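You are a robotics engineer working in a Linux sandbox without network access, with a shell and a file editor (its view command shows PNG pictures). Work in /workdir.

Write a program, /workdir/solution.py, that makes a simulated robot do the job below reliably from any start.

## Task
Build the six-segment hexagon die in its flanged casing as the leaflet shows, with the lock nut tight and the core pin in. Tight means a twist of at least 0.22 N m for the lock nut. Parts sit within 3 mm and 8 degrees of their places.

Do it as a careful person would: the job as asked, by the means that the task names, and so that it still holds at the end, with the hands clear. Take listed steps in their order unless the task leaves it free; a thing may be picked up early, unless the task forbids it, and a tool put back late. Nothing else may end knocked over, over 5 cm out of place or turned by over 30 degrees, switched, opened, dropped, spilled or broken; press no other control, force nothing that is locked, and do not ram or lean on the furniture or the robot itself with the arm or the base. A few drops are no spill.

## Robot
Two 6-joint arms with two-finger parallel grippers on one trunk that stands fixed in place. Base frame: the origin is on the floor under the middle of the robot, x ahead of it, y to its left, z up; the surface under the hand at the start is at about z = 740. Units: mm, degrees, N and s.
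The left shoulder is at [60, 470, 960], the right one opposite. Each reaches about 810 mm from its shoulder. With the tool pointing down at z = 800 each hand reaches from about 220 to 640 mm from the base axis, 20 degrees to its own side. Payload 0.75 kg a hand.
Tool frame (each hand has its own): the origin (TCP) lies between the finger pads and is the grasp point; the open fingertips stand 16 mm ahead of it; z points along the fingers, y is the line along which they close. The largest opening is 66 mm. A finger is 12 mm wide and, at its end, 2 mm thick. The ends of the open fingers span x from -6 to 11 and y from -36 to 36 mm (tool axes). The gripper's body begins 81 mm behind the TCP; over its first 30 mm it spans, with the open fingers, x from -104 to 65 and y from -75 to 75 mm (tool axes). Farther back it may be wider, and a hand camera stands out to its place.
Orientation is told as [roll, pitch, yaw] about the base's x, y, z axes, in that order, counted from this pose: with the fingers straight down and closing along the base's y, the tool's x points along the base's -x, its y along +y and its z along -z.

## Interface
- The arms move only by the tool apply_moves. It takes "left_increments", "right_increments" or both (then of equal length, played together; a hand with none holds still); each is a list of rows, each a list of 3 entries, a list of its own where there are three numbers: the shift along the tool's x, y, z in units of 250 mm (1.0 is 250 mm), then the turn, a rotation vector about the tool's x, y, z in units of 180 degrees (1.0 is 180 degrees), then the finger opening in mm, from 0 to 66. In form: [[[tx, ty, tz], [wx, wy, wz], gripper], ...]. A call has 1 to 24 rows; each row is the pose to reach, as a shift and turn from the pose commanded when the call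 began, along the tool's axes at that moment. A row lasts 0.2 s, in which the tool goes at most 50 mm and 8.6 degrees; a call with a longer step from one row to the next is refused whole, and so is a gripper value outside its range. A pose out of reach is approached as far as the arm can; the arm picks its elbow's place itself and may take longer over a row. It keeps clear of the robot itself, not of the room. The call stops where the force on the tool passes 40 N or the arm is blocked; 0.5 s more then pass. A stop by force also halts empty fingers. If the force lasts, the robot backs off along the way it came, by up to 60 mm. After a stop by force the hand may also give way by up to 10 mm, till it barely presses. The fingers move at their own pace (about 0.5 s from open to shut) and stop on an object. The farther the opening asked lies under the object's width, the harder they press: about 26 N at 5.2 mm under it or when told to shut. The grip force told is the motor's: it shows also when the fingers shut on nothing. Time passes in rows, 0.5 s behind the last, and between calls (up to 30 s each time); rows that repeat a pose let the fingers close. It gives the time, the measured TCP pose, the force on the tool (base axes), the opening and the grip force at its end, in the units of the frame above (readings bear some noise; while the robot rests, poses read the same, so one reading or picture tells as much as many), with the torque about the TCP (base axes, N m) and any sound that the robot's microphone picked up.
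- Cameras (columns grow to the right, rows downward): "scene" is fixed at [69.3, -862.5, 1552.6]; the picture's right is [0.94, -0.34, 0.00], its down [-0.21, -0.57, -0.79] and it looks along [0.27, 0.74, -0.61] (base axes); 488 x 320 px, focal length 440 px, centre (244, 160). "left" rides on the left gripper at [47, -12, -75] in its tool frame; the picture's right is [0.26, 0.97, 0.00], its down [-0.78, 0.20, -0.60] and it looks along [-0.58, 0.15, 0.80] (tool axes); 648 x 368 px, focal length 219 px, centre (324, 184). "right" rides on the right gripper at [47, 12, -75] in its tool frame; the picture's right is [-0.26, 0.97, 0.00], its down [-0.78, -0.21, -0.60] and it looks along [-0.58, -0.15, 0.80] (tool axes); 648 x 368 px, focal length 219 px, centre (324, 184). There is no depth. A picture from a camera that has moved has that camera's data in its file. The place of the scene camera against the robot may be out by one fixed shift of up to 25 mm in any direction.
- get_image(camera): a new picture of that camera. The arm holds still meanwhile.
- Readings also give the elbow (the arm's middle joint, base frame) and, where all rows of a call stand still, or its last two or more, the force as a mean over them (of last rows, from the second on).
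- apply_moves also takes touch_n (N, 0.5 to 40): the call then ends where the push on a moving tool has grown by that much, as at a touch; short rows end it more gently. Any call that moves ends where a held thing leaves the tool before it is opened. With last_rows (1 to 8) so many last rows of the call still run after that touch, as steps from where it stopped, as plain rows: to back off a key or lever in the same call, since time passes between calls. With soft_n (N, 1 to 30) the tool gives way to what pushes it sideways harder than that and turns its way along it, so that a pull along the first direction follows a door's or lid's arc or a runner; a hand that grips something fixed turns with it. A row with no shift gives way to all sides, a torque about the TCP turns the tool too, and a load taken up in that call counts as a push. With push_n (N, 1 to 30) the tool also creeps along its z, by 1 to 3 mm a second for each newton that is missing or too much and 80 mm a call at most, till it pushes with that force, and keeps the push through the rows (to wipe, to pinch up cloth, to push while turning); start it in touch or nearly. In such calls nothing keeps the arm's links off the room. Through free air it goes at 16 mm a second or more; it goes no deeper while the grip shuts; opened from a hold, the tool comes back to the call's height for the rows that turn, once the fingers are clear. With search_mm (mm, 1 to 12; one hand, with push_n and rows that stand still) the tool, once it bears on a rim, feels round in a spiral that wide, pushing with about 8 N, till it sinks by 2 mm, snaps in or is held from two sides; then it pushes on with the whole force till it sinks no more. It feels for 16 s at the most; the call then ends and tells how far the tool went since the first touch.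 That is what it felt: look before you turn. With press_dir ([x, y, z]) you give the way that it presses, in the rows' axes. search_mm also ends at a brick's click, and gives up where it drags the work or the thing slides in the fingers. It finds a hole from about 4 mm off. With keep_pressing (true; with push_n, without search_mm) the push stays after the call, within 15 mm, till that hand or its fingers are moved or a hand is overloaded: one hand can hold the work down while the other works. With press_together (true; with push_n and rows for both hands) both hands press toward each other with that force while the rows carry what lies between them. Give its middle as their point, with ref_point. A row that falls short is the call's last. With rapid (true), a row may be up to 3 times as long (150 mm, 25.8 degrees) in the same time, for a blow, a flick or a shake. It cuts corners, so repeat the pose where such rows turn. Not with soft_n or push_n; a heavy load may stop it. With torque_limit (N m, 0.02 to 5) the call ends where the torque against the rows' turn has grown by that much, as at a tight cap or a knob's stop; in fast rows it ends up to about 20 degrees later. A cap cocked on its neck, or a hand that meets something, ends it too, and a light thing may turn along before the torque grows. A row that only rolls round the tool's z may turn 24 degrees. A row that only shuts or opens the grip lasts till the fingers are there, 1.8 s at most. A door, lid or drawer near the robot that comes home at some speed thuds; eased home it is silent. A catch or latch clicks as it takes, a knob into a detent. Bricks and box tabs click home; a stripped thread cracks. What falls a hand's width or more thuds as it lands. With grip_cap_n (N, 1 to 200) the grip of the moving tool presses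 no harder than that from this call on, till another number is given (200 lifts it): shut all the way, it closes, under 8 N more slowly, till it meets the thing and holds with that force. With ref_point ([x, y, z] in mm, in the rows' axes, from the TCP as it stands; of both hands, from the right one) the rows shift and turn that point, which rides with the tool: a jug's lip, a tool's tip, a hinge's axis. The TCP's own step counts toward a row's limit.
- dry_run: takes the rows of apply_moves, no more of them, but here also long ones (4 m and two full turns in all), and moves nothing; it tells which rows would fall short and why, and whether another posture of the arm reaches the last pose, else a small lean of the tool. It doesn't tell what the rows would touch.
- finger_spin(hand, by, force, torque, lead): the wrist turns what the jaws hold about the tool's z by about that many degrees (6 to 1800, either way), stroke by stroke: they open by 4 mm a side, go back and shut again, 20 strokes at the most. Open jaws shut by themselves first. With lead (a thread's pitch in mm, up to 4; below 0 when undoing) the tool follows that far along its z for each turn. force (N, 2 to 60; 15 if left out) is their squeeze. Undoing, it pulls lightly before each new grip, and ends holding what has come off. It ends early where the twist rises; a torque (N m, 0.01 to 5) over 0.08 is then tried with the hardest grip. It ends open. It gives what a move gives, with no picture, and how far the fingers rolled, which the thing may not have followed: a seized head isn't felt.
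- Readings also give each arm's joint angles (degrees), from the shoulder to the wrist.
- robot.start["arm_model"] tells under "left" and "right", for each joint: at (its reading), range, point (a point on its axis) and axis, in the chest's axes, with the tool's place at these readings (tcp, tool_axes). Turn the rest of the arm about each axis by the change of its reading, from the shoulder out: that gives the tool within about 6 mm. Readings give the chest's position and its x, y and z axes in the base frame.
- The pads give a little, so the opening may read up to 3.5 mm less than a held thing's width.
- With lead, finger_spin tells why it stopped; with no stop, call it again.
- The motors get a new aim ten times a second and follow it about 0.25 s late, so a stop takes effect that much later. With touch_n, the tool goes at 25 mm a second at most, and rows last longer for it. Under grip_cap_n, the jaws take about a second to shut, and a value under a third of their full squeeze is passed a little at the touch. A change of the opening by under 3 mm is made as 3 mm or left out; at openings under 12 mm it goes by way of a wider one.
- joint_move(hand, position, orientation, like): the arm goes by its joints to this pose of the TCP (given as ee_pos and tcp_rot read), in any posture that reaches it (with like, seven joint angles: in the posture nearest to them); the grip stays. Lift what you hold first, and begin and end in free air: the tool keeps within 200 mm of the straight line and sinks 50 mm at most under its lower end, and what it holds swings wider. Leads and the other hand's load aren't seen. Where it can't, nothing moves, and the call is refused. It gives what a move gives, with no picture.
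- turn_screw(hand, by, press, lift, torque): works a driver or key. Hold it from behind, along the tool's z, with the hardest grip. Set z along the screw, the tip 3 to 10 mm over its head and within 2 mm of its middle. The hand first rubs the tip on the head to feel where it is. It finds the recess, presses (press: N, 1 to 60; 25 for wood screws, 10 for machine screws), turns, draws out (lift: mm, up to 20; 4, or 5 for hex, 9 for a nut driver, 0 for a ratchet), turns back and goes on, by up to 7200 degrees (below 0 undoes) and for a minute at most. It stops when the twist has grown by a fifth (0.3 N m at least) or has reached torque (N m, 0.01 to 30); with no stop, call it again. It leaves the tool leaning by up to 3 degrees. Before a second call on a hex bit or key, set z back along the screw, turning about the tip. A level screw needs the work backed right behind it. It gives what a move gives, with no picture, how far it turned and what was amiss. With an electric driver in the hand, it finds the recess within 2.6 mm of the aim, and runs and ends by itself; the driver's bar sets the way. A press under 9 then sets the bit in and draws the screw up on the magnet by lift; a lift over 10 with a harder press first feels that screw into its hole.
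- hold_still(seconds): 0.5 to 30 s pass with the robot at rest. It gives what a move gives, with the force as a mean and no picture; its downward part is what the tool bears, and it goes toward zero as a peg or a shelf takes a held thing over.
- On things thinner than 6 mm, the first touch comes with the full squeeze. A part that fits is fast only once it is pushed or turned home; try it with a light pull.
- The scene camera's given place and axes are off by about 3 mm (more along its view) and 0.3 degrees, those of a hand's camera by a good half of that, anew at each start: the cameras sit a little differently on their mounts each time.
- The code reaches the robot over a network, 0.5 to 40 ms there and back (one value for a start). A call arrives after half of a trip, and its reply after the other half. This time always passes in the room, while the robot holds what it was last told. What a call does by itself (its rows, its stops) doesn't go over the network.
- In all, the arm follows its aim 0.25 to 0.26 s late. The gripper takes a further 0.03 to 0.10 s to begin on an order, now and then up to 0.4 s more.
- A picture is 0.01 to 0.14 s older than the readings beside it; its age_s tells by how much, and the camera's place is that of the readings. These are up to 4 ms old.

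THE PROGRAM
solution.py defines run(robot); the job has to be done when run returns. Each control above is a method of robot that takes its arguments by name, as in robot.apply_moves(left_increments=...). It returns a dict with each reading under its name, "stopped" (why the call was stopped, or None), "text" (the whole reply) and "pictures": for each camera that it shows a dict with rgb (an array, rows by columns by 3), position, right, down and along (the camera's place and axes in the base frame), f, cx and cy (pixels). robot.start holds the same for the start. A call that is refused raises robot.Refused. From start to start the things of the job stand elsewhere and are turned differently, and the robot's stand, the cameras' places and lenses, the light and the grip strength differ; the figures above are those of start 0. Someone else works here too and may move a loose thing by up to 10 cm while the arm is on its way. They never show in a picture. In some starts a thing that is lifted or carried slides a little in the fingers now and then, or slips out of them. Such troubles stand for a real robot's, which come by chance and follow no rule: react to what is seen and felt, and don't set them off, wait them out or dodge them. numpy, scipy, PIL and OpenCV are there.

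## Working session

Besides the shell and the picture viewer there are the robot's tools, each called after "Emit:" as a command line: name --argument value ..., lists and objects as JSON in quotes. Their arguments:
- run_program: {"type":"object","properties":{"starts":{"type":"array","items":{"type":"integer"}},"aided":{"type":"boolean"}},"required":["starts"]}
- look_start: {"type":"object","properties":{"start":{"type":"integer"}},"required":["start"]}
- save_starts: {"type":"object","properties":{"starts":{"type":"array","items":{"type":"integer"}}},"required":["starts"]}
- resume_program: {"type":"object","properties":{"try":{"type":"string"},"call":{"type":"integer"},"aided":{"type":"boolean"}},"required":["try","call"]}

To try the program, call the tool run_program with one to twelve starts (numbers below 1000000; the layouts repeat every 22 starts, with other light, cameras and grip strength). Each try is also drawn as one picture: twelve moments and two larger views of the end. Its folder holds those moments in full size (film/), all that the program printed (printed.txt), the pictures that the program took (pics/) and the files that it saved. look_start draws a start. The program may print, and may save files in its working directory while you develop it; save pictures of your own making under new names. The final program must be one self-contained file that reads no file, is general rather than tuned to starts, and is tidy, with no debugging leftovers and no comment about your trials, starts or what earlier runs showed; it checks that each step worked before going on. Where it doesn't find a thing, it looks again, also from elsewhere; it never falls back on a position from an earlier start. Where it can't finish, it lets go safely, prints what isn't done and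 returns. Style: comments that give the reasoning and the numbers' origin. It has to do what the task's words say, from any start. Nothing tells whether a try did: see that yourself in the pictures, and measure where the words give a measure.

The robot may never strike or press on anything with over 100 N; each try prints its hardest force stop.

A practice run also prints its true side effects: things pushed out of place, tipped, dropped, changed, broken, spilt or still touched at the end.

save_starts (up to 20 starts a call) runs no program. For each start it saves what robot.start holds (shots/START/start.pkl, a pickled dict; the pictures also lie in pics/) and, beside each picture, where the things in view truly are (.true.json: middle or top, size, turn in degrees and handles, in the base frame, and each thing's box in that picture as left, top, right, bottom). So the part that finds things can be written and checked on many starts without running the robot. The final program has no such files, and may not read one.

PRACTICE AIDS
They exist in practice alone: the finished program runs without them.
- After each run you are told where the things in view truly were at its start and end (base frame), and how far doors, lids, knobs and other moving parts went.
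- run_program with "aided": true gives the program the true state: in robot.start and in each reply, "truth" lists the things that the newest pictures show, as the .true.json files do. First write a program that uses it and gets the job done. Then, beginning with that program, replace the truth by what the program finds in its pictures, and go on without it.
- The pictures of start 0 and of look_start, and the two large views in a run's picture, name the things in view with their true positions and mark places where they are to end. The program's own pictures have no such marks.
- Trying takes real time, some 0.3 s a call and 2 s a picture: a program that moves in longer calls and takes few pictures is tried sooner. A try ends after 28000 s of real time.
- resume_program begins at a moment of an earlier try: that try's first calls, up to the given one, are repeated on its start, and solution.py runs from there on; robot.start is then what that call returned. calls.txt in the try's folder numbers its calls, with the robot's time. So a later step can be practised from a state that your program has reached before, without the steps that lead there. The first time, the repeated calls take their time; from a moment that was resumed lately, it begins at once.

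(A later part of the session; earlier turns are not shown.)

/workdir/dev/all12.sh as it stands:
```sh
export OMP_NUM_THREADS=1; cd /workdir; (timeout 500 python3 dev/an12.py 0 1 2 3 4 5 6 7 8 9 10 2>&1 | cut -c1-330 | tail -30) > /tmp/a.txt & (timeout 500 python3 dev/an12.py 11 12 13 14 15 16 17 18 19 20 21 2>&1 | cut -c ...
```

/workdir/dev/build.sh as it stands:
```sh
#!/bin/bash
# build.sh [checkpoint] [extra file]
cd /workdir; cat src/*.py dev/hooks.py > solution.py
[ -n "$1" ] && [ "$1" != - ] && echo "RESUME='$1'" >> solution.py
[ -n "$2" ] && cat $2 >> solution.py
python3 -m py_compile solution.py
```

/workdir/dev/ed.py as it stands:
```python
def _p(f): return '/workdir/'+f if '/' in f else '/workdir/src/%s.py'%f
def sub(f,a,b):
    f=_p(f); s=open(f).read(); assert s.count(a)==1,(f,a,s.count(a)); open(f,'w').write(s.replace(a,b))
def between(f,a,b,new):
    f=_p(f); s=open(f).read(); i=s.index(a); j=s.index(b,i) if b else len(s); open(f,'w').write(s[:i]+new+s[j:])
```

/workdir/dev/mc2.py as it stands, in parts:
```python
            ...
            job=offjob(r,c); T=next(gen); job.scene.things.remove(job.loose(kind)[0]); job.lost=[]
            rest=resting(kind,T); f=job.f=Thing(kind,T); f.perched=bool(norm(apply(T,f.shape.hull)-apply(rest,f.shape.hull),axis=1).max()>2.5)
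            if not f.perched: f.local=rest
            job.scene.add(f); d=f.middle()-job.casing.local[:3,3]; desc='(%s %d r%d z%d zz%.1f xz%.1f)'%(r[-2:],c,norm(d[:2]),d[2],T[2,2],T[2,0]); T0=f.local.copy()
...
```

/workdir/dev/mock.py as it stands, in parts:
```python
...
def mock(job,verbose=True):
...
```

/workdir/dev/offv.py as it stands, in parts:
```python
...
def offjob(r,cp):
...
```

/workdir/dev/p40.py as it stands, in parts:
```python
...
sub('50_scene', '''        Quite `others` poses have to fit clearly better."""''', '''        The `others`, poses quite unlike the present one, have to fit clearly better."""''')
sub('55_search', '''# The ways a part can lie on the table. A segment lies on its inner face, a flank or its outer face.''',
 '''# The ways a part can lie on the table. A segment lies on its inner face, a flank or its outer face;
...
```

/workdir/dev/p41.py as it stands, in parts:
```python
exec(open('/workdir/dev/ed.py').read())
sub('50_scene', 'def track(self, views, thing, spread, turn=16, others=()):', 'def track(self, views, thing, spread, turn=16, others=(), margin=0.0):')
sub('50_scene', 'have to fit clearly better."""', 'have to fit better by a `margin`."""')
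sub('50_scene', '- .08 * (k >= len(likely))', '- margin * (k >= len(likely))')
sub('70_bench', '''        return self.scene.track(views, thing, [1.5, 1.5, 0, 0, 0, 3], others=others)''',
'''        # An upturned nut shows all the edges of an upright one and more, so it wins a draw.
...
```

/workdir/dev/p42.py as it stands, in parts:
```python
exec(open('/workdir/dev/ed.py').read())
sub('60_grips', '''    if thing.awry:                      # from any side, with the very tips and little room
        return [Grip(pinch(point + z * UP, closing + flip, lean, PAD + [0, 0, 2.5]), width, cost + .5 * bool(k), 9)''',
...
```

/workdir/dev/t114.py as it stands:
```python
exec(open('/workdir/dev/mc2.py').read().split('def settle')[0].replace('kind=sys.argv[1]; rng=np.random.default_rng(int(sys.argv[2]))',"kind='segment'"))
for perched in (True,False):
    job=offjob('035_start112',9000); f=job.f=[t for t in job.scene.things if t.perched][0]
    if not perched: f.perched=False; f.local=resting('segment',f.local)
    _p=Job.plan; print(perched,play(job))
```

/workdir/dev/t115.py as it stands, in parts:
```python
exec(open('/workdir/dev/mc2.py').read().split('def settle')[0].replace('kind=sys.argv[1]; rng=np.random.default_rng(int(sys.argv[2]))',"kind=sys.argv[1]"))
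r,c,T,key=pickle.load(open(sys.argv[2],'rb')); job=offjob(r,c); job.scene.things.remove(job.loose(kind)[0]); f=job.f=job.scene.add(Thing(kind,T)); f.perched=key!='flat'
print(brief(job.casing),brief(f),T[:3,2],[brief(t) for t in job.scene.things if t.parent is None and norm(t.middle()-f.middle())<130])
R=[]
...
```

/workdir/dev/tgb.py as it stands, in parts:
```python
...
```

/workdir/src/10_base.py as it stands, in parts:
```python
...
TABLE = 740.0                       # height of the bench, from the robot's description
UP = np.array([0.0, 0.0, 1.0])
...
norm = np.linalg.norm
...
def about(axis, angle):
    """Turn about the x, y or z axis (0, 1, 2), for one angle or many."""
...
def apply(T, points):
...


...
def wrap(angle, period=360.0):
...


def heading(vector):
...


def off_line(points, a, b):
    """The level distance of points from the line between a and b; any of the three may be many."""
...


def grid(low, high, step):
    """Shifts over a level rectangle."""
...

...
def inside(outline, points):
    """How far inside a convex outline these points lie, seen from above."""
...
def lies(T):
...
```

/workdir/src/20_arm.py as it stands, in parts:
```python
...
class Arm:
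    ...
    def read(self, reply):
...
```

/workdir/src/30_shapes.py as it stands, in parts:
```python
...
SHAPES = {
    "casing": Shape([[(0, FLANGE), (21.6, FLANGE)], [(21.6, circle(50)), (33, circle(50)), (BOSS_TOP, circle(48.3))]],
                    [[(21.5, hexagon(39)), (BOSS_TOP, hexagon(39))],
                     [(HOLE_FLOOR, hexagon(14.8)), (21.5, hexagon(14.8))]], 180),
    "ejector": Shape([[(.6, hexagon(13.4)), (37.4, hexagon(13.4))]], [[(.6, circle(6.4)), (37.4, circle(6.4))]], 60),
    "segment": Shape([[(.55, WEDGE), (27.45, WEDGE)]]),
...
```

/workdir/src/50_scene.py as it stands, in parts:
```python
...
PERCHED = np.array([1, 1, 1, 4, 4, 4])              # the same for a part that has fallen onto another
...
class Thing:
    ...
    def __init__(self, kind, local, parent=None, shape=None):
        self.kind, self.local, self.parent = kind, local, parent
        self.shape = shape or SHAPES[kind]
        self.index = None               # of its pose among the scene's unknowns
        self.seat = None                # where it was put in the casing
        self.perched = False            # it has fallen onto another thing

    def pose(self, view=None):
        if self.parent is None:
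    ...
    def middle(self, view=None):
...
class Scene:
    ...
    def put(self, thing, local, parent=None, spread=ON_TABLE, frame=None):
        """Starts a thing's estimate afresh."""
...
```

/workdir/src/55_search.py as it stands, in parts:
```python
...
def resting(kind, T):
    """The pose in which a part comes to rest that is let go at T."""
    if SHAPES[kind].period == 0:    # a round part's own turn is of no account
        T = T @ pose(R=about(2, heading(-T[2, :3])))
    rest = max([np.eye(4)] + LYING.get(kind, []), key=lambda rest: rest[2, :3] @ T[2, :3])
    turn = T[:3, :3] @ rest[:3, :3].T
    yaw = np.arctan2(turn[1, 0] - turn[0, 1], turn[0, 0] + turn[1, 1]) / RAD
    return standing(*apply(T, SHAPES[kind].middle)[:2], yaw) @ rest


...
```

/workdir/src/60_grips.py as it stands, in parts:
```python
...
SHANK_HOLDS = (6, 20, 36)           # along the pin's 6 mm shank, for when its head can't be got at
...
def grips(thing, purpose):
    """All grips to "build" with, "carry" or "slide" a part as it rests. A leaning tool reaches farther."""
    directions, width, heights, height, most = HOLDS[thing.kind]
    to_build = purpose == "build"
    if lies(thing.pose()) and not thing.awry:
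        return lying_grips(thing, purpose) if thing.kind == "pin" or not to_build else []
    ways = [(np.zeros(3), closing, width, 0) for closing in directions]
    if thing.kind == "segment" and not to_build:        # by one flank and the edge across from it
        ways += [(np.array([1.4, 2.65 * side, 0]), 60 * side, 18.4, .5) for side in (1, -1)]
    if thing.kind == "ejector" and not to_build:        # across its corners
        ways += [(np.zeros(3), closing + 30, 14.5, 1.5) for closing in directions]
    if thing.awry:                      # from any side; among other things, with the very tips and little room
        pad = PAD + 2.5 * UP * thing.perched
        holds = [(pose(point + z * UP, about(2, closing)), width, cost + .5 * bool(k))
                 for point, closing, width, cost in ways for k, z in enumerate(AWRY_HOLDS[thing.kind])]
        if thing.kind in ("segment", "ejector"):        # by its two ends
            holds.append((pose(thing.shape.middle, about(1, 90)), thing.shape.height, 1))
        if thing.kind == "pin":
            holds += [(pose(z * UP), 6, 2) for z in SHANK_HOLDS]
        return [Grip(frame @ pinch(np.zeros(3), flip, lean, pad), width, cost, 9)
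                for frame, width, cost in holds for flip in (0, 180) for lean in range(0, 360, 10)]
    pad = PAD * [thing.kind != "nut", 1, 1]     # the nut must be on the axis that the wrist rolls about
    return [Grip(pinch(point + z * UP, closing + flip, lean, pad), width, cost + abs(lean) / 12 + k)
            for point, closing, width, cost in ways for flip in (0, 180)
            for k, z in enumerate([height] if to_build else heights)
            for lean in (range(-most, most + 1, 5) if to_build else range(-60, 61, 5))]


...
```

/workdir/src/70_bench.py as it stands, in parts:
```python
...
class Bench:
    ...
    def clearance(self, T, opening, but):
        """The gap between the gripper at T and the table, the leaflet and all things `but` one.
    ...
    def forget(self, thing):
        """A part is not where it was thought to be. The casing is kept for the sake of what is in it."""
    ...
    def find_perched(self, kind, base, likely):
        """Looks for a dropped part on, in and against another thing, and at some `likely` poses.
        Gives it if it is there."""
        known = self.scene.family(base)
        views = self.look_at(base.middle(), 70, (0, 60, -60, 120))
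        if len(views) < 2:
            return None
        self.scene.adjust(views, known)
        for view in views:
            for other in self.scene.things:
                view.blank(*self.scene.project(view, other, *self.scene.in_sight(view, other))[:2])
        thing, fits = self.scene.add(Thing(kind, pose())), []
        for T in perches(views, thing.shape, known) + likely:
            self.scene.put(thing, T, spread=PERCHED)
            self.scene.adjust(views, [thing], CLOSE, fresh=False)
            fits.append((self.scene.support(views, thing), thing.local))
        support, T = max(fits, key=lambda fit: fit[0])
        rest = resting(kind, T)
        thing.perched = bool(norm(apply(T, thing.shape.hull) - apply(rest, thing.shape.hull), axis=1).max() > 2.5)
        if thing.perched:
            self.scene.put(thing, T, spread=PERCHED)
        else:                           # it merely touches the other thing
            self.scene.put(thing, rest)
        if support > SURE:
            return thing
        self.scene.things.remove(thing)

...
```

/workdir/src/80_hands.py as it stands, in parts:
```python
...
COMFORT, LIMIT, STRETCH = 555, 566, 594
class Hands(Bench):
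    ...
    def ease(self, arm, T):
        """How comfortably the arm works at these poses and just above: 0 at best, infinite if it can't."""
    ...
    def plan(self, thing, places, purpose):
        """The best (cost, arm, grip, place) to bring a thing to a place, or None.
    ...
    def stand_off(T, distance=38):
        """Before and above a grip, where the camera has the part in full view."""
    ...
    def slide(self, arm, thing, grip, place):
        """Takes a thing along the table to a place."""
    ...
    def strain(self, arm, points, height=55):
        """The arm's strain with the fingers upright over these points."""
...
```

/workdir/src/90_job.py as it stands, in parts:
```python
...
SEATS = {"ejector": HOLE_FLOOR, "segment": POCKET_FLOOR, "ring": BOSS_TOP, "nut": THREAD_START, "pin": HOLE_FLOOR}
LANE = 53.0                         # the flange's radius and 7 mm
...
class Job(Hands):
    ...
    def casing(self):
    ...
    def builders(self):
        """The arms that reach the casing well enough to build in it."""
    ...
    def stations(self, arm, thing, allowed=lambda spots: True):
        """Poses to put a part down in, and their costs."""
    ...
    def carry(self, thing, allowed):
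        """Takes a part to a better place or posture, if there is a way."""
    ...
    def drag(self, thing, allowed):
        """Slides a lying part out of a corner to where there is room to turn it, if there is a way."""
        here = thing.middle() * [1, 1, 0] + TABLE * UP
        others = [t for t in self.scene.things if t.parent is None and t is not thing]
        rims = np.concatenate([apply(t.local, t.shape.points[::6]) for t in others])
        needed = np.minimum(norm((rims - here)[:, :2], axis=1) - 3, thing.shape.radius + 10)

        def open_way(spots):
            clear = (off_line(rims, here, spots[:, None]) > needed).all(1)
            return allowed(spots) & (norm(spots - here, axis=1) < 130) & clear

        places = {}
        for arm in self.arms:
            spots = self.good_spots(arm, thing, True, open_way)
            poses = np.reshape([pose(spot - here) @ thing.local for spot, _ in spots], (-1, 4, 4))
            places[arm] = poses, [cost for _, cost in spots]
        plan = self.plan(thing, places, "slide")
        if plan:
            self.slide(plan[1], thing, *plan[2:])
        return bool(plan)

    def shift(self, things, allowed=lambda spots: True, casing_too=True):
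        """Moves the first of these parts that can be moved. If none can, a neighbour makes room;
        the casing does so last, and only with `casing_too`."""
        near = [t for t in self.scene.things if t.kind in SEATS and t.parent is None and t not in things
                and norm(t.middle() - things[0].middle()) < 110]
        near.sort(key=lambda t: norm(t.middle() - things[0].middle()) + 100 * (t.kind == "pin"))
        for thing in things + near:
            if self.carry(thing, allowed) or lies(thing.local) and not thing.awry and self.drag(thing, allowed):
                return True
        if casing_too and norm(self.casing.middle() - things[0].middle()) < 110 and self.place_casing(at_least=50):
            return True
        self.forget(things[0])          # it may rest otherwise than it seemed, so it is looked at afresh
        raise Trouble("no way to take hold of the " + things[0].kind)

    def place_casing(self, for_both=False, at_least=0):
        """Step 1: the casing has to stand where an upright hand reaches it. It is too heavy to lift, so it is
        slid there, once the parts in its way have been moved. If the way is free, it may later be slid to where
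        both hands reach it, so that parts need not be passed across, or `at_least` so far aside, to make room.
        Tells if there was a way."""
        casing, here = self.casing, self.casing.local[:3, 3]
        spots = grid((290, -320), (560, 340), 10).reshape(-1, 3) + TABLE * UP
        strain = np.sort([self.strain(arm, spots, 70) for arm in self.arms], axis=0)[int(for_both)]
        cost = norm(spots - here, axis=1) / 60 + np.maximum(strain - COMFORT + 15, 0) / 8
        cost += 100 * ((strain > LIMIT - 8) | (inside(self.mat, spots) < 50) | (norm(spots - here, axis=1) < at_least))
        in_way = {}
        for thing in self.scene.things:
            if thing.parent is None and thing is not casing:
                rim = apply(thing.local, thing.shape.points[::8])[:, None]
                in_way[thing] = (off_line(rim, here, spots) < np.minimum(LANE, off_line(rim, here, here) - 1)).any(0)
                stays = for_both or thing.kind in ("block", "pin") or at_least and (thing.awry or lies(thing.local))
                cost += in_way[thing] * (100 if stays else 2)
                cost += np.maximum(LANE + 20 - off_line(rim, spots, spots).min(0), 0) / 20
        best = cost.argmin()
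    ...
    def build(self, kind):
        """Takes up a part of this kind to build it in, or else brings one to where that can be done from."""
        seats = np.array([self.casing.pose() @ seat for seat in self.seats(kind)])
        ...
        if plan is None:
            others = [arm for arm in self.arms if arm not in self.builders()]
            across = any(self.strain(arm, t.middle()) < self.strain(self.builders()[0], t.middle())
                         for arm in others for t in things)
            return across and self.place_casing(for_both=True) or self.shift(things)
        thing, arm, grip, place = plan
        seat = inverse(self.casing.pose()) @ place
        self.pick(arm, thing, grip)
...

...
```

```bash
cd /workdir; export OMP_NUM_THREADS=1; python3 - <<'E'
exec(open('dev/ed.py').read())
sub('55_search','''    if SHAPES[kind].period == 0:    # a round part's own turn is of no account
        T = T @ pose(R=about(2, heading(-T[2, :3])))
''','''    period, down = SHAPES[kind].period, heading(-T[2, :3])
    if period <= 60:                # a round or six-sided part is the same whichever side is down
        T = T @ pose(R=about(2, down - wrap(down, period) if period else down))
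''')
sub('70_bench','''        thing.perched = bool(norm(apply(T, thing.shape.hull) - apply(rest, thing.shape.hull), axis=1).max() > 2.5)
''','''        gaps = norm(apply(T, thing.shape.hull)[:, None] - apply(rest, thing.shape.hull), axis=2)
        thing.perched = bool(gaps.min(1).max() > 2.5)
''')
s=open('dev/mc2.py').read().replace("norm(apply(T,f.shape.hull)-apply(rest,f.shape.hull),axis=1).max()>2.5","norm(apply(T,f.shape.hull)[:,None]-apply(rest,f.shape.hull),axis=2).min(1).max()>2.5"); open('dev/mc2.py','w').write(s)
E
head -5 dev/lib.py; grep -n "resting(" src/*.py; cat > dev/t116.py <<'E'
exec(open('/workdir/dev/t115.py').read().split('R=[]')[0])
R=[]
for yaw in range(0,180,10):
  f.local=T@pose(R=about(2,yaw))
  for g in grips(f,'carry'):
    P=f.pose()@g.tool; a=job.arms[0]
    e=max(job.ease(a,P),job.ease(a,job.stand_off(P)))
    if e<np.inf and g.width<8: R.append((job.clearance(P,g.opening,f),yaw,'w%.0f'%g.width,P[:3,3],P[:3,2],'ease %.1f'%e))
for r in sorted(R,key=lambda r:-r[0])[:3]: print('%.1f'%r[0],*r[1:])
f.local=T; print([len(job.stations(a,f)[0]) for a in job.arms], [job.stations(a,f)[1].min() for a in job.arms])
E
python3 dev/t116.py pin /tmp/mcf_51_1.pkl | cut -c1-250
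```

```text
import sys,pickle,json,glob,time; sys.path.insert(0,'/workdir/dev')
for _f in sorted(glob.glob('/workdir/src/*.py')): exec(compile(open(_f).read(),_f,'exec'))
from mont import montage
np.set_printoptions(precision=2,suppress=True,linewidth=220,floatmode='fixed',sign=' ')
NAMES={'flanged casing':'casing','hex ejector':'ejector','carbide segment':'segment','clamp ring':'ring','lock nut':'nut','core pin':'pin','pin block':'block'}
src/55_search.py:36:def resting(kind, T):
src/70_bench.py:266:        rest = resting(kind, T)
src/80_hands.py:97:            self.scene.put(thing, resting(thing.kind, arm.true_pose() @ local))
src/80_hands.py:196:        self.release(arm, resting(thing.kind, thing.pose()))
casing@[ 543.6  225.9  757.1] pin@[ 548.1  204.1  799.4] [-0.2  1.0 -0.0] ['casing@[ 543.6  225.9  757.1]', 'pin@[ 548.1  204.1  799.4]']
15.4 120 w6 [ 552.1  178.3  814.1] [ 0.1  0.2 -1.0] ease 1.8
15.4 110 w6 [ 549.7  177.6  813.5] [ 0.3  0.2 -0.9] ease 0.9
15.3 100 w6 [ 547.4  177.1  812.4] [ 0.4  0.3 -0.9] ease 1.0
[720, 720] [np.float64(6.514220025851017), np.float64(10.405316205113369)]
```

```bash
cd /workdir; export OMP_NUM_THREADS=1; python3 - <<'E'
exec(open('dev/ed.py').read())
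sub('60_grips','holds += [(pose(z * UP), 6, 2) for z in SHANK_HOLDS]','holds += [(pose(z * UP, about(2, 90)), 6, 2) for z in SHANK_HOLDS]')
E
python3 dev/t115.py pin /tmp/mcf_51_1.pkl | cut -c1-250 | tail -6; rm /tmp/mcf_*
(for k in ejector:61 pin:62; do echo $k; timeout 270 python3 dev/mc2.py ${k%:*} ${k#*:} 033_start83 033_start85 033_start87 033_start89 033_start90 033_start100 2>&1 | tail -5 | cut -c1-1200; done) > /tmp/a.txt & (for k in segment:63 ring:64; do echo $k; timeout 270 python3 dev/mc2.py ${k%:*} ${k#*:} 033_start84 033_start86 033_start88 033_start92 033_start103 2>&1 | tail -5| cut -c1-1200; done) > /tmp/b.txt; wait; cat /tmp/a.txt /tmp/b.txt
```

```text
14.9 left w6 [ 546.6  172.3  810.7] [ 0.6  0.2 -0.8] ease 0.0
13.6 left w6 [ 545.8  174.7  811.0] [ 0.6 -0.0 -0.8] ease 0.0
 556    0s  > shift (pin@[ 548.1  204.1  799.4])
 556    0s  < shift True 
 556    0s  > build pin
1
ejector:61
{'flat': [18, 1], 'lean': [5, 0], 'top': [24, 0]} (00 92 r54 z7 zz0.0 xz0.8)
pin:62
{'flat': [15, 1], 'top': [30, 0], 'lean': [2, 0]} (90 669 r46 z4 zz0.1 xz0.9)
segment:63
{'top': [22, 0], 'lean': [5, 1], 'flat': [11, 1]} (86 88 r43 z6 zz-0.0 xz0.5) (88 143 r56 z14 zz0.9 xz-0.5)
ring:64
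{'top': [25, 0], 'lean': [14, 0], 'flat': [1, 0]} 
```

```bash
cd /workdir; export OMP_NUM_THREADS=1; sed -i "s/f.perched=key!='flat'/f.perched=bool(norm(apply(T,f.shape.hull)[:,None]-apply(resting(kind,T),f.shape.hull),axis=2).min(1).max()>2.5); print('perched',f.perched)/" dev/t115.py; for a in ejector:61_1 pin:62_1 segment:63_1 segment:63_2; do echo == $a; python3 dev/t115.py ${a%:*} /tmp/mcf_${a#*:}.pkl | sed 's/  */ /g' | cut -c1-230 | grep -v -E "> build|< build|< shift" | (head -16; echo ...; tail -2); done
```

```text
== ejector:61_1
perched True
casing@[ 478.4 90.2 757.1] ejector@[ 464.6 37.9 747.6] [ 0.9 -0.4 0.0] ['segment@[399.6 -5.5 754.0]', 'segment@[509.2 -25.2 753.9]', 'casing@[ 478.4 90.2 757.1]', 'ejector@[ 464.6 37.9 747.6]']
7.8 right w37 [ 464.1 36.6 762.5] [ 0.1 0.3 -0.9] ease 1.3
7.3 right w37 [ 461.6 30.5 760.2] [ 0.1 0.3 -0.9] ease 1.6
7.3 right w37 [ 463.1 34.2 762.0] [ 0.2 0.4 -0.9] ease 0.0
 92 0s > shift (ejector@[ 464.6 37.9 747.6])
 92 0s > shift (ejector@[ 464.6 37.9 747.6])
 92 0s > shift (ejector@[ 464.6 37.9 747.6])
 92 0s > shift (ejector@[ 464.6 37.9 747.6])
 92 0s > place_casing
 92 0s < place_casing False 
 92 0s > forget ejector@[ 464.6 37.9 747.6]
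 92 0s TROUBLE no way to take hold of the ejector
None
...
== pin:62_1
perched False
casing@[ 331.4 3.7 757.1] pin@[ 377.5 9.0 744.9] [-0.1 1.0 0.1] ['casing@[ 331.4 3.7 757.1]', 'pin@[ 377.5 9.0 744.9]']
1.3 right w6 [380.3 -25.7 758.6] [-0.1 0.8 -0.6] ease 1.0
1.2 right w6 [380.4 -26.1 758.1] [-0.0 0.4 -0.9] ease 0.5
1.2 right w6 [379.9 -20.9 761.2] [-0.0 0.5 -0.9] ease 0.2
 669 0s > shift (pin@[ 377.5 9.0 744.9])
 669 0s > drag pin@[ 377.5 9.0 744.9] 
 669 0s < drag False 
 669 0s > place_casing
 669 0s < place_casing False 
 669 0s > forget pin@[ 377.5 9.0 744.9]
 669 0s TROUBLE no way to take hold of the pin
 669 0s TROUBLE no way to take hold of the pin
None
...
== segment:63_1
perched False
casing@[ 309.2 -175.1 757.2] segment@[ 352.4 -175.2 746.2] [-0.6 -0.8 0.0] ['segment@[ 446.2 -113.0 754.0]', 'casing@[ 309.2 -175.1 757.2]', 'segment@[ 352.4 -175.2 746.2]']
1.0 right w27 [ 358.4 -180.2 758.6] [-0.6 0.5 -0.6] ease 0.8
0.8 right w27 [ 360.8 -182.2 754.7] [-0.5 0.5 -0.7] ease 0.0
0.0 right w27 [ 357.7 -179.6 759.4] [-0.6 0.5 -0.6] ease 0.8
 88 0s > place_casing
 88 0s < place_casing False 
 88 0s > shift (segment@[ 352.4 -175.2 746.2],segment@[ 474.9 95.0 754.0],segment@[ 428.5 269.9 754.0])
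 88 0s > drag segment@[ 352.4 -175.2 746.2] 
 88 0s < drag False 
 88 0s > place_casing
 88 0s < place_casing False 
 88 0s > shift (segment@[ 352.4 -175.2 746.2],segment@[ 428.5 269.9 754.0])
 88 0s > drag segment@[ 352.4 -175.2 746.2] 
 88 0s < drag False 
 88 0s > shift (segment@[ 352.4 -175.2 746.2])
...
== segment:63_2
perched True
casing@[ 325.7 -128.4 757.3] segment@[ 374.0 -158.6 754.6] [-0.4 0.3 0.9] ['casing@[ 325.7 -128.4 757.3]', 'segment@[377.1 -49.2 753.9]', 'nut@[ 421.1 -218.6 755.0]', 'segment@[ 374.0 -158.6 754.6]']
4.8 right w18 [ 374.0 -166.9 759.5] [-0.0 0.5 -0.9] ease 0.7
4.6 right w18 [ 375.4 -169.0 758.9] [-0.1 0.6 -0.8] ease 0.9
4.3 right w18 [ 387.8 -156.2 756.9] [-0.4 -0.2 -0.9] ease 0.1
 143 0s > shift (segment@[ 374.0 -158.6 754.6])
 143 0s > shift (segment@[ 374.0 -158.6 754.6])
 143 0s > shift (segment@[ 374.0 -158.6 754.6])
 143 0s > shift (segment@[ 374.0 -158.6 754.6])
 143 0s > shift (segment@[ 374.0 -158.6 754.6])
 143 0s > shift (segment@[ 374.0 -158.6 754.6])
 143 0s > shift (segment@[ 374.0 -158.6 754.6])
 143 0s > shift (segment@[ 374.0 -158.6 754.6])
 143 0s > shift (segment@[ 374.0 -158.6 754.6])
 143 0s > shift (segment@[ 374.0 -158.6 754.6])
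 143 0s > shift (segment@[ 374.0 -158.6 754.6])
...
```

```bash
cd /workdir; export OMP_NUM_THREADS=1; python3 - <<'E'
exec(open('dev/ed.py').read())
between('55_search','def resting(kind, T):','    rest = max(','''def x_down(kind, T):
    """The same pose of a round or six-sided part, told so that its x axis points down as nearly as may be."""
    period, down = SHAPES[kind].period, heading(-T[2, :3])
    return T if period > 60 else T @ pose(R=about(2, down - wrap(down, period) if period else down))


def resting(kind, T):
    """The pose in which a part comes to rest that is let go at T."""
    T = x_down(kind, T)
''')
sub('70_bench','''            self.scene.put(thing, T, spread=PERCHED)
        else:''','''            self.scene.put(thing, x_down(kind, T), spread=PERCHED)
        else:''')
between('90_job','''        near = [t for t in self.scene.things if t.kind in SEATS''','''        self.forget(things[0])''','''        def distance(points):
            return norm((points - things[0].middle())[..., :2], axis=-1)

        def aside(spots):
            return allowed(spots) & (distance(spots) > 120)

        near = [t for t in self.scene.things if t.kind in SEATS and t.parent is None and t not in things
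                and distance(t.middle()) < 110]
        for thing in things + sorted(near, key=lambda t: distance(t.middle()) + 100 * (t.kind == "pin")):
            where = allowed if thing in things else aside
            if self.carry(thing, where) or lies(thing.local) and not thing.awry and self.drag(thing, where):
                return True
        if casing_too and distance(self.casing.middle()) < 110 and any(self.place_casing(at_least=d) for d in (50, 25)):
            return True
''')
sub('90_job','''        spots = grid((290, -320), (560, 340), 10).reshape(-1, 3) + TABLE * UP
''','''        spots = grid((290 - 30 * bool(at_least), -320), (560, 340), 10).reshape(-1, 3) + TABLE * UP
''')
sub('90_job','''        cost += 100 * ((strain > LIMIT - 8) | (inside(self.mat, spots) < 50) | (norm(spots - here, axis=1) < at_least))
''','''        cost += 100 * ((strain > LIMIT - 8) | (norm(spots - here, axis=1) < at_least) | (norm(spots[:, :2], axis=1) < 290))
        cost += (10 if at_least else 100) * (inside(self.mat, spots) < 50) + 100 * (inside(self.mat, spots) < 30)
''')
s=open('dev/t115.py').read().replace("print('perched',f.perched)","f.local=x_down(kind,T)"); open('dev/t115.py','w').write(s)
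s=open('dev/mc2.py').read().replace("if not f.perched: f.local=rest","f.local=x_down(kind,T) if f.perched else rest"); open('dev/mc2.py','w').write(s)
E
for a in ejector:61_1 pin:62_1 segment:63_1 segment:63_2; do echo == $a; python3 dev/t115.py ${a%:*} /tmp/mcf_${a#*:}.pkl | sed 's/  */ /g' | cut -c1-130 | grep -E "place_casing [TF]|TROUBLE|^[0-9N][a-z0-9]*$|Error" | tail -6; done; python3 - <<'E'
exec(open('/workdir/dev/mock.py').read())
for r,c in (('033_start90',669),('033_start86',88)):
    j=offjob(r,c); print([round(inside(j.mat,np.array([x,0,0]))) for x in (260,290,320)])
E
```

```text
== ejector:61_1
2
== pin:62_1
 669 0s < place_casing True 
 669 0s < place_casing False 
2
== segment:63_1
 88 0s < place_casing False 
 88 0s < place_casing False 
 88 0s < place_casing False 
 88 0s TROUBLE no way to take hold of the segment
 88 0s TROUBLE no way to take hold of the segment
None
== segment:63_2
 143 0s < place_casing True 
6
[-20, 10, 40]
[-20, 10, 40]
```

```bash
cd /workdir; export OMP_NUM_THREADS=1; python3 - <<'E'
exec(open('dev/ed.py').read())
between('90_job','''                in_way[thing] = (off_line(rim''','''                cost += np.maximum(LANE + 20''','''                depth = (np.minimum(LANE, off_line(rim, here, here) - 1) - off_line(rim, here, spots)).max(0)
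                if at_least and (thing.awry or lies(thing.local)):      # a fallen part may be brushed in passing
                    cost += 3 * np.maximum(depth, 0)
                else:
                    in_way[thing] = depth > 0
                    cost += in_way[thing] * (100 if for_both or thing.kind in ("block", "pin") else 2)
''')
E
for a in ejector:61_1 pin:62_1 segment:63_1 segment:63_2; do echo == $a; python3 dev/t115.py ${a%:*} /tmp/mcf_${a#*:}.pkl | sed 's/  */ /g' | cut -c1-130 | grep -E "place_casing [TF]|TROUBLE|^[0-9N][a-z0-9]*$|Error" | tail -4; done; rm /tmp/mcf_*
(for k in ejector:71 pin:72; do echo $k; timeout 250 python3 dev/mc2.py ${k%:*} ${k#*:} 033_start83 033_start85 033_start87 033_start89 033_start90 033_start100 033_start91 2>&1 | tail -5 | cut -c1-1200; done) > /tmp/a.txt & (for k in segment:73 segment:74; do echo $k; timeout 250 python3 dev/mc2.py ${k%:*} ${k#*:} 033_start84 033_start86 033_start88 033_start92 033_start103 033_start91 033_start89 2>&1 | tail -5| cut -c1-1200; done) > /tmp/b.txt; wait; cat /tmp/a.txt /tmp/b.txt
```

```text
== ejector:61_1
2
== pin:62_1
 669 0s < place_casing True 
 669 0s < place_casing False 
2
== segment:63_1
 88 0s < place_casing False 
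 88 0s < place_casing True 
 88 0s < place_casing False 
10
== segment:63_2
 143 0s < place_casing True 
6
ejector:71
{'top': [31, 0], 'flat': [19, 0], 'lean': [6, 0]} 
pin:72
{'top': [22, 0], 'flat': [25, 1], 'lean': [8, 0]} (90 669 r51 z4 zz0.1 xz0.7)
segment:73
{'top': [34, 0], 'lean': [10, 1], 'flat': [11, 0]} (86 151 r44 z13 zz1.0 xz-0.0)
segment:74
{'top': [30, 0], 'flat': [13, 1], 'lean': [12, 0]} (91 277 r51 z5 zz-0.0 xz-1.0)
```

```bash
cd /workdir; export OMP_NUM_THREADS=1; for a in pin:72_1 segment:73_1 segment:74_1; do echo == $a; python3 dev/t115.py ${a%:*} /tmp/mcf_${a#*:}.pkl | sed 's/  */ /g' | cut -c1-200 | grep -v -E "> build|< build|< shift|> place_c" | (head -14); done; sed -n '/def shift/,/def tool_for/p' src/90_job.py
```

```text
== pin:72_1
casing@[ 331.4 3.7 757.1] pin@[333.9 -48.0 744.9] [-1.0 -0.2 0.1] ['casing@[ 331.4 3.7 757.1]', 'pin@[333.9 -48.0 744.9]']
-1.1 left w6 [328.0 -49.1 761.2] [ 0.5 0.1 -0.9] ease 2.1
-1.1 right w6 [328.0 -49.1 761.2] [ 0.5 0.1 -0.9] ease 2.0
-2.0 left w12 [306.4 -53.1 761.2] [ 0.5 0.1 -0.9] ease 3.1
 669 0s > shift (pin@[333.9 -48.0 744.9])
 669 0s > drag pin@[333.9 -48.0 744.9] 
 669 0s < drag False 
 669 0s < place_casing True 
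 669 0s < place_casing True 
 669 0s > shift (pin@[333.9 -48.0 744.9])
 669 0s > drag pin@[333.9 -48.0 744.9] 
 669 0s < drag False 
 669 0s < place_casing True 
 669 0s < place_casing True 
== segment:73_1
casing@[ 308.2 -173.6 757.2] segment@[ 350.3 -160.3 754.0] [ 0.0 0.0 1.0] ['segment@[ 445.3 -111.3 754.0]', 'casing@[ 308.2 -173.6 757.2]', 'segment@[ 350.3 -160.3 754.0]']
1.5 right w18 [ 360.8 -162.7 773.9] [-0.6 0.3 -0.8] ease 0.0
1.5 right w18 [ 356.1 -160.1 778.4] [-0.6 0.3 -0.8] ease 0.8
1.5 right w18 [ 360.2 -162.4 774.8] [-0.5 0.3 -0.8] ease 0.0
 151 0s < place_casing False 
 151 0s > shift (segment@[ 350.3 -160.3 754.0],segment@[ 428.1 271.7 754.0])
 151 0s > shift (segment@[ 350.3 -160.3 754.0])
 151 0s > shift (segment@[ 350.3 -160.3 754.0]) 
 151 0s > forget segment@[ 350.3 -160.3 754.0]
 151 0s TROUBLE no way to take hold of the segment
 151 0s TROUBLE no way to take hold of the segment
 151 0s TROUBLE no way to take hold of the segment
 151 0s TROUBLE no way to take hold of the segment
None
== segment:74_1
casing@[ 470.2 273.5 757.2] segment@[ 463.2 324.7 746.0] [-0.2 -1.0 0.0] ['casing@[ 470.2 273.5 757.2]', 'segment@[ 484.4 335.2 754.0]', 'segment@[ 463.2 324.7 746.0]']
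-2.5 left w27 [ 451.8 326.4 753.6] [ 0.8 -0.1 -0.6] ease 2.2
-4.3 left w27 [ 455.8 325.8 758.6] [ 0.3 -0.1 -0.9] ease 2.6
-4.4 left w27 [ 456.7 325.7 759.0] [ 0.3 -0.0 -1.0] ease 1.5
 277 0s > shift (segment@[ 463.2 324.7 746.0])
 277 0s > drag segment@[ 463.2 324.7 746.0] 
 277 0s < drag True 
 277 0s > shift (segment@[ 528.0 340.0 746.0])
 277 0s > drag segment@[ 528.0 340.0 746.0] 
 277 0s < drag True 
 277 0s > shift (segment@[ 552.0 328.0 746.0])
 277 0s > drag segment@[ 552.0 328.0 746.0] 
 277 0s < drag True 
 277 0s > shift (segment@[ 528.0 340.0 746.0])
    def shift(self, things, allowed=lambda spots: True, casing_too=True):
        """Moves the first of these parts that can be moved. If none can, a neighbour makes room;
        the casing does so last, and only with `casing_too`."""
        def distance(points):
            return norm((points - things[0].middle())[..., :2], axis=-1)

        def aside(spots):
            return allowed(spots) & (distance(spots) > 120)

        near = [t for t in self.scene.things if t.kind in SEATS and t.parent is None and t not in things
                and distance(t.middle()) < 110]
        for thing in things + sorted(near, key=lambda t: distance(t.middle()) + 100 * (t.kind == "pin")):
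            where = allowed if thing in things else aside
            if self.carry(thing, where) or lies(thing.local) and not thing.awry and self.drag(thing, where):
                return True
        if casing_too and distance(self.casing.middle()) < 110 and any(self.place_casing(at_least=d) for d in (50, 25)):
            return True
        self.forget(things[0])          # it may rest otherwise than it seemed, so it is looked at afresh
        raise Trouble("no way to take hold of the " + things[0].kind)

    def place_casing(self, for_both=False, at_least=0):
        """Step 1: the casing has to stand where an upright hand reaches it. It is too heavy to lift, so it is
        slid there, once the parts in its way have been moved. If the way is free, it may later be slid to where
        both hands reach it, so that parts need not be passed across, or `at_least` so far aside, to make room.
        Tells if there was a way."""
        casing, here = self.casing, self.casing.local[:3, 3]
        spots = grid((290 - 30 * bool(at_least), -320), (560, 340), 10).reshape(-1, 3) + TABLE * UP
        strain = np.sort([self.strain(arm, spots, 70) for arm in self.arms], axis=0)[int(for_both)]
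        cost = norm(spots - here, axis=1) / 60 + np.maximum(strain - COMFORT + 15, 0) / 8
        cost += 100 * ((strain > LIMIT - 8) | (norm(spots - here, axis=1) < at_least) | (norm(spots[:, :2], axis=1) < 290))
        cost += (10 if at_least else 100) * (inside(self.mat, spots) < 50) + 100 * (inside(self.mat, spots) < 30)
        in_way = {}
        for thing in self.scene.things:
            if thing.parent is None and thing is not casing:
                rim = apply(thing.local, thing.shape.points[::8])[:, None]
                depth = (np.minimum(LANE, off_line(rim, here, here) - 1) - off_line(rim, here, spots)).max(0)
                if at_least and (thing.awry or lies(thing.local)):      # a fallen part may be brushed in passing
                    cost += 3 * np.maximum(depth, 0)
                else:
                    in_way[thing] = depth > 0
                    cost += in_way[thing] * (100 if for_both or thing.kind in ("block", "pin") else 2)
                cost += np.maximum(LANE + 20 - off_line(rim, spots, spots).min(0), 0) / 20
        best = cost.argmin()
        blockers = [thing for thing in in_way if in_way[thing][best]]
        if cost[best] > 100:
            return False
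        if blockers:
            room = LANE + blockers[0].shape.radius + 12
            return self.shift(blockers, lambda free: off_line(free, here, spots[best]) > room, casing_too=False)
        if self.built("nut"):
            self.slide_die(spots[best] - here)
            return True
        place = pose(spots[best] - here) @ casing.local
        plan = self.plan(casing, dict.fromkeys(self.arms, (place[None], np.zeros(1))), "slide")
        if plan:
            self.slide(plan[1], casing, *plan[2:])
        return bool(plan)

    # -- building

    def tool_for(self, arm, seat, height, outward=0.0):
```

```bash
cd /workdir; export OMP_NUM_THREADS=1; python3 - <<'E'
exec(open('dev/ed.py').read())
sub('90_job','''                if at_least and (thing.awry or lies(thing.local)):      # a fallen part may be brushed in passing
''','''                if at_least and thing.kind != "block":      # in such need, a part may be brushed in passing
''')
sub('90_job','''            across = any(self.strain(arm, t.middle()) < self.strain(self.builders()[0], t.middle())
                         for arm in others for t in things)
''','''            across = not lies(things[0].local) and any(
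                self.strain(arm, t.middle()) < self.strain(self.builders()[0], t.middle()) for arm in others for t in things)
''')
sub('90_job','''            clear = (off_line(rims, here, spots[:, None]) > needed).all(1)
            return allowed(spots) & (norm(spots - here, axis=1) < 130) & clear
''','''            clear = (off_line(rims, here, spots[:, None]) > needed).all(1)
            new = (norm(spots[:, None] - np.reshape(thing.trail, (-1, 3)), axis=2) > 60).all(1)
            return allowed(spots) & (norm(spots - here, axis=1) < 130) & clear & new
''')
sub('90_job','''            self.slide(plan[1], thing, *plan[2:])
        return bool(plan)

    def shift''','''            self.slide(plan[1], thing, *plan[2:])
            thing.trail.append(here)
        return bool(plan)

    def shift''')
sub('50_scene','''        self.perched = False            # it has fallen onto another thing
''','''        self.perched = False            # it has fallen onto another thing
        self.trail = []                 # places that it has been dragged from, and need not return to
''')
sub('90_job','''            across = not lies(things[0].local) and any(
                self.strain(arm, t.middle()) < self.strain(self.builders()[0], t.middle()) for arm in others for t in things)
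            return across and self.place_casing(for_both=True) or self.shift(things)
''','''            across = any(self.strain(arm, t.middle()) < self.strain(self.builders()[0], t.middle())
                         for arm in others for t in things)
            return across and not lies(things[0].local) and self.place_casing(for_both=True) or self.shift(things)
''')
E
for a in pin:72_1 segment:73_1 segment:74_1; do echo == $a; python3 dev/t115.py ${a%:*} /tmp/mcf_${a#*:}.pkl | sed 's/  */ /g' | cut -c1-130 | grep -E "place_casing T|> drag|TROUBLE|^[0-9N][a-z0-9]*$|Error" | tail -12; done; python3 dev/t114.py; bash dev/all12.sh > /tmp/all12.txt; cut -c1-6 /tmp/all12.txt | tr '\n' ';'; grep -E "^6 " /tmp/all12.txt
```

```text
== pin:72_1
 669 0s > drag pin@[333.9 -48.0 744.9] 
 669 0s < place_casing True 
2
== segment:73_1
 151 0s < place_casing True 
5
== segment:74_1
 277 0s > drag segment@[ 463.2 324.7 746.0] 
 277 0s > drag segment@[ 528.0 340.0 746.0] 
 277 0s > drag segment@[ 552.0 328.0 746.0] 
 277 0s > drag segment@[ 540.0 208.0 746.0] 
9
True 3
False 3
0 13 1;1 12 1;2 12 1;3 12 1;4 13 1;5 14 1;6 15 2;7 15 1;8 13 1;9 13 1;10 14 ;11 12 ;12 15 ;13 12 ;14 12 ;15 12 ;16 13 ;17 15 ;18 13 ;19 14 ;20 12 ;21 16 ;6 15 2s l:SLIDEcas25>(460,110) r:eje10>(266,23 L180) l:eje40>(288,64) l:eje0 l:seg0 l:seg0 l:seg10 l:seg10 l:SLIDEcas0>(320,0) r:seg0 l:seg45>(468,112) l:seg0 r:rin0 r:nut0 r:pin5
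```

```bash
cd /workdir; export OMP_NUM_THREADS=1; rm -f /tmp/mcf_*; (for k in ejector:81 pin:82; do echo $k; timeout 200 python3 dev/mc2.py ${k%:*} ${k#*:} 033_start83 033_start85 033_start87 033_start89 033_start90 033_start100 033_start91 2>&1 | tail -5 | cut -c1-1200; done) > /tmp/a.txt & (for k in segment:83 segment:84; do echo $k; timeout 200 python3 dev/mc2.py ${k%:*} ${k#*:} 033_start84 033_start86 033_start88 033_start92 033_start103 033_start91 033_start89 2>&1 | tail -5| cut -c1-1200; done) > /tmp/b.txt; wait; cat /tmp/a.txt /tmp/b.txt; cat dev/drops.py
```

```text
ejector:81
{'top': [26, 0], 'flat': [26, 0], 'lean': [4, 0]} 
pin:82
{'flat': [23, 1], 'top': [26, 0], 'lean': [6, 0]} (91 603 r52 z4 zz0.1 xz0.4)
segment:83
{'flat': [18, 0], 'top': [28, 0], 'lean': [10, 0]} 
segment:84
{'top': [32, 0], 'lean': [11, 0], 'flat': [13, 0]} 
class Inj: plan = None; left = 4; P_EARLY = .2; P_OVER = .04; W = {'segment': .55, 'ejector': 1.5, 'ring': .8, 'nut': .8, 'pin': 2.6}
_attach = Hands.attach
def attach(self, arm, thing, grip):
    _attach(self, arm, thing, grip)
    u = Inj.rng.random() / Inj.W[thing.kind]; Inj.plan = None
    if Inj.left > 0 and u < Inj.P_EARLY: Inj.plan = ('t', Dev.clock + Inj.rng.uniform(1, 5.5))
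    elif Inj.left > 0 and u < Inj.P_EARLY + Inj.P_OVER: Inj.plan = ('c', Inj.rng.uniform(5, 45))
Hands.attach = attach
_play = Arm.play
def play(self, rows, **o):
    k = None
    if Inj.plan and self.held and not o and rows[0][2] < 5:
        if Inj.plan[0] == 't': k = max(int((Inj.plan[1] - Dev.clock) / .2), 0)
        else:
            T = self.true_pose(); c = Dev.job.casing.middle()
            d = [norm((apply(T @ step_pose(np.r_[np.array(r[0]) * 250, np.array(r[1]) * 180]) @ self.held.local, self.held.shape.middle) - c)[:2]) for r in rows]
            k = next((i for i, x in enumerate(d) if x < Inj.plan[1]), 99)
    if k is None or k >= len(rows): return _play(self, rows, **o)
    Inj.plan = None; Inj.left -= 1; w = min(self.width + 8, 66)
    rows = rows[:k] + [[r[0], r[1], w] for r in (rows[k:] + [rows[-1]] * 2)[:2]]
    _play(self, rows); _play(self, [[[0, 0, 0], [0, 0, 0], 0.]] * 4)
    log('DROP', brief(self.held), 'casing', Dev.job.casing.middle(), 'open %.1f' % self.opening)
    self.reply = dict(self.reply, stopped='dropped'); return self.reply
Arm.play = play
def EXTRA(job):
    Inj.rng = np.random.default_rng(int(job.robot.start['pictures']['left']['rgb'].sum()) + Dev.calls)
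    job.run()
```

```bash
cd /workdir; cp -r src src_bak7; dev/build.sh - dev/drops.py; OMP_NUM_THREADS=1 timeout 200 python3 dev/tgb.py 83 2>&1 | cut -c1-200 | tail -3
```

```text
83 missing [] close looks 0 awry [] lying [] 116 38s
```

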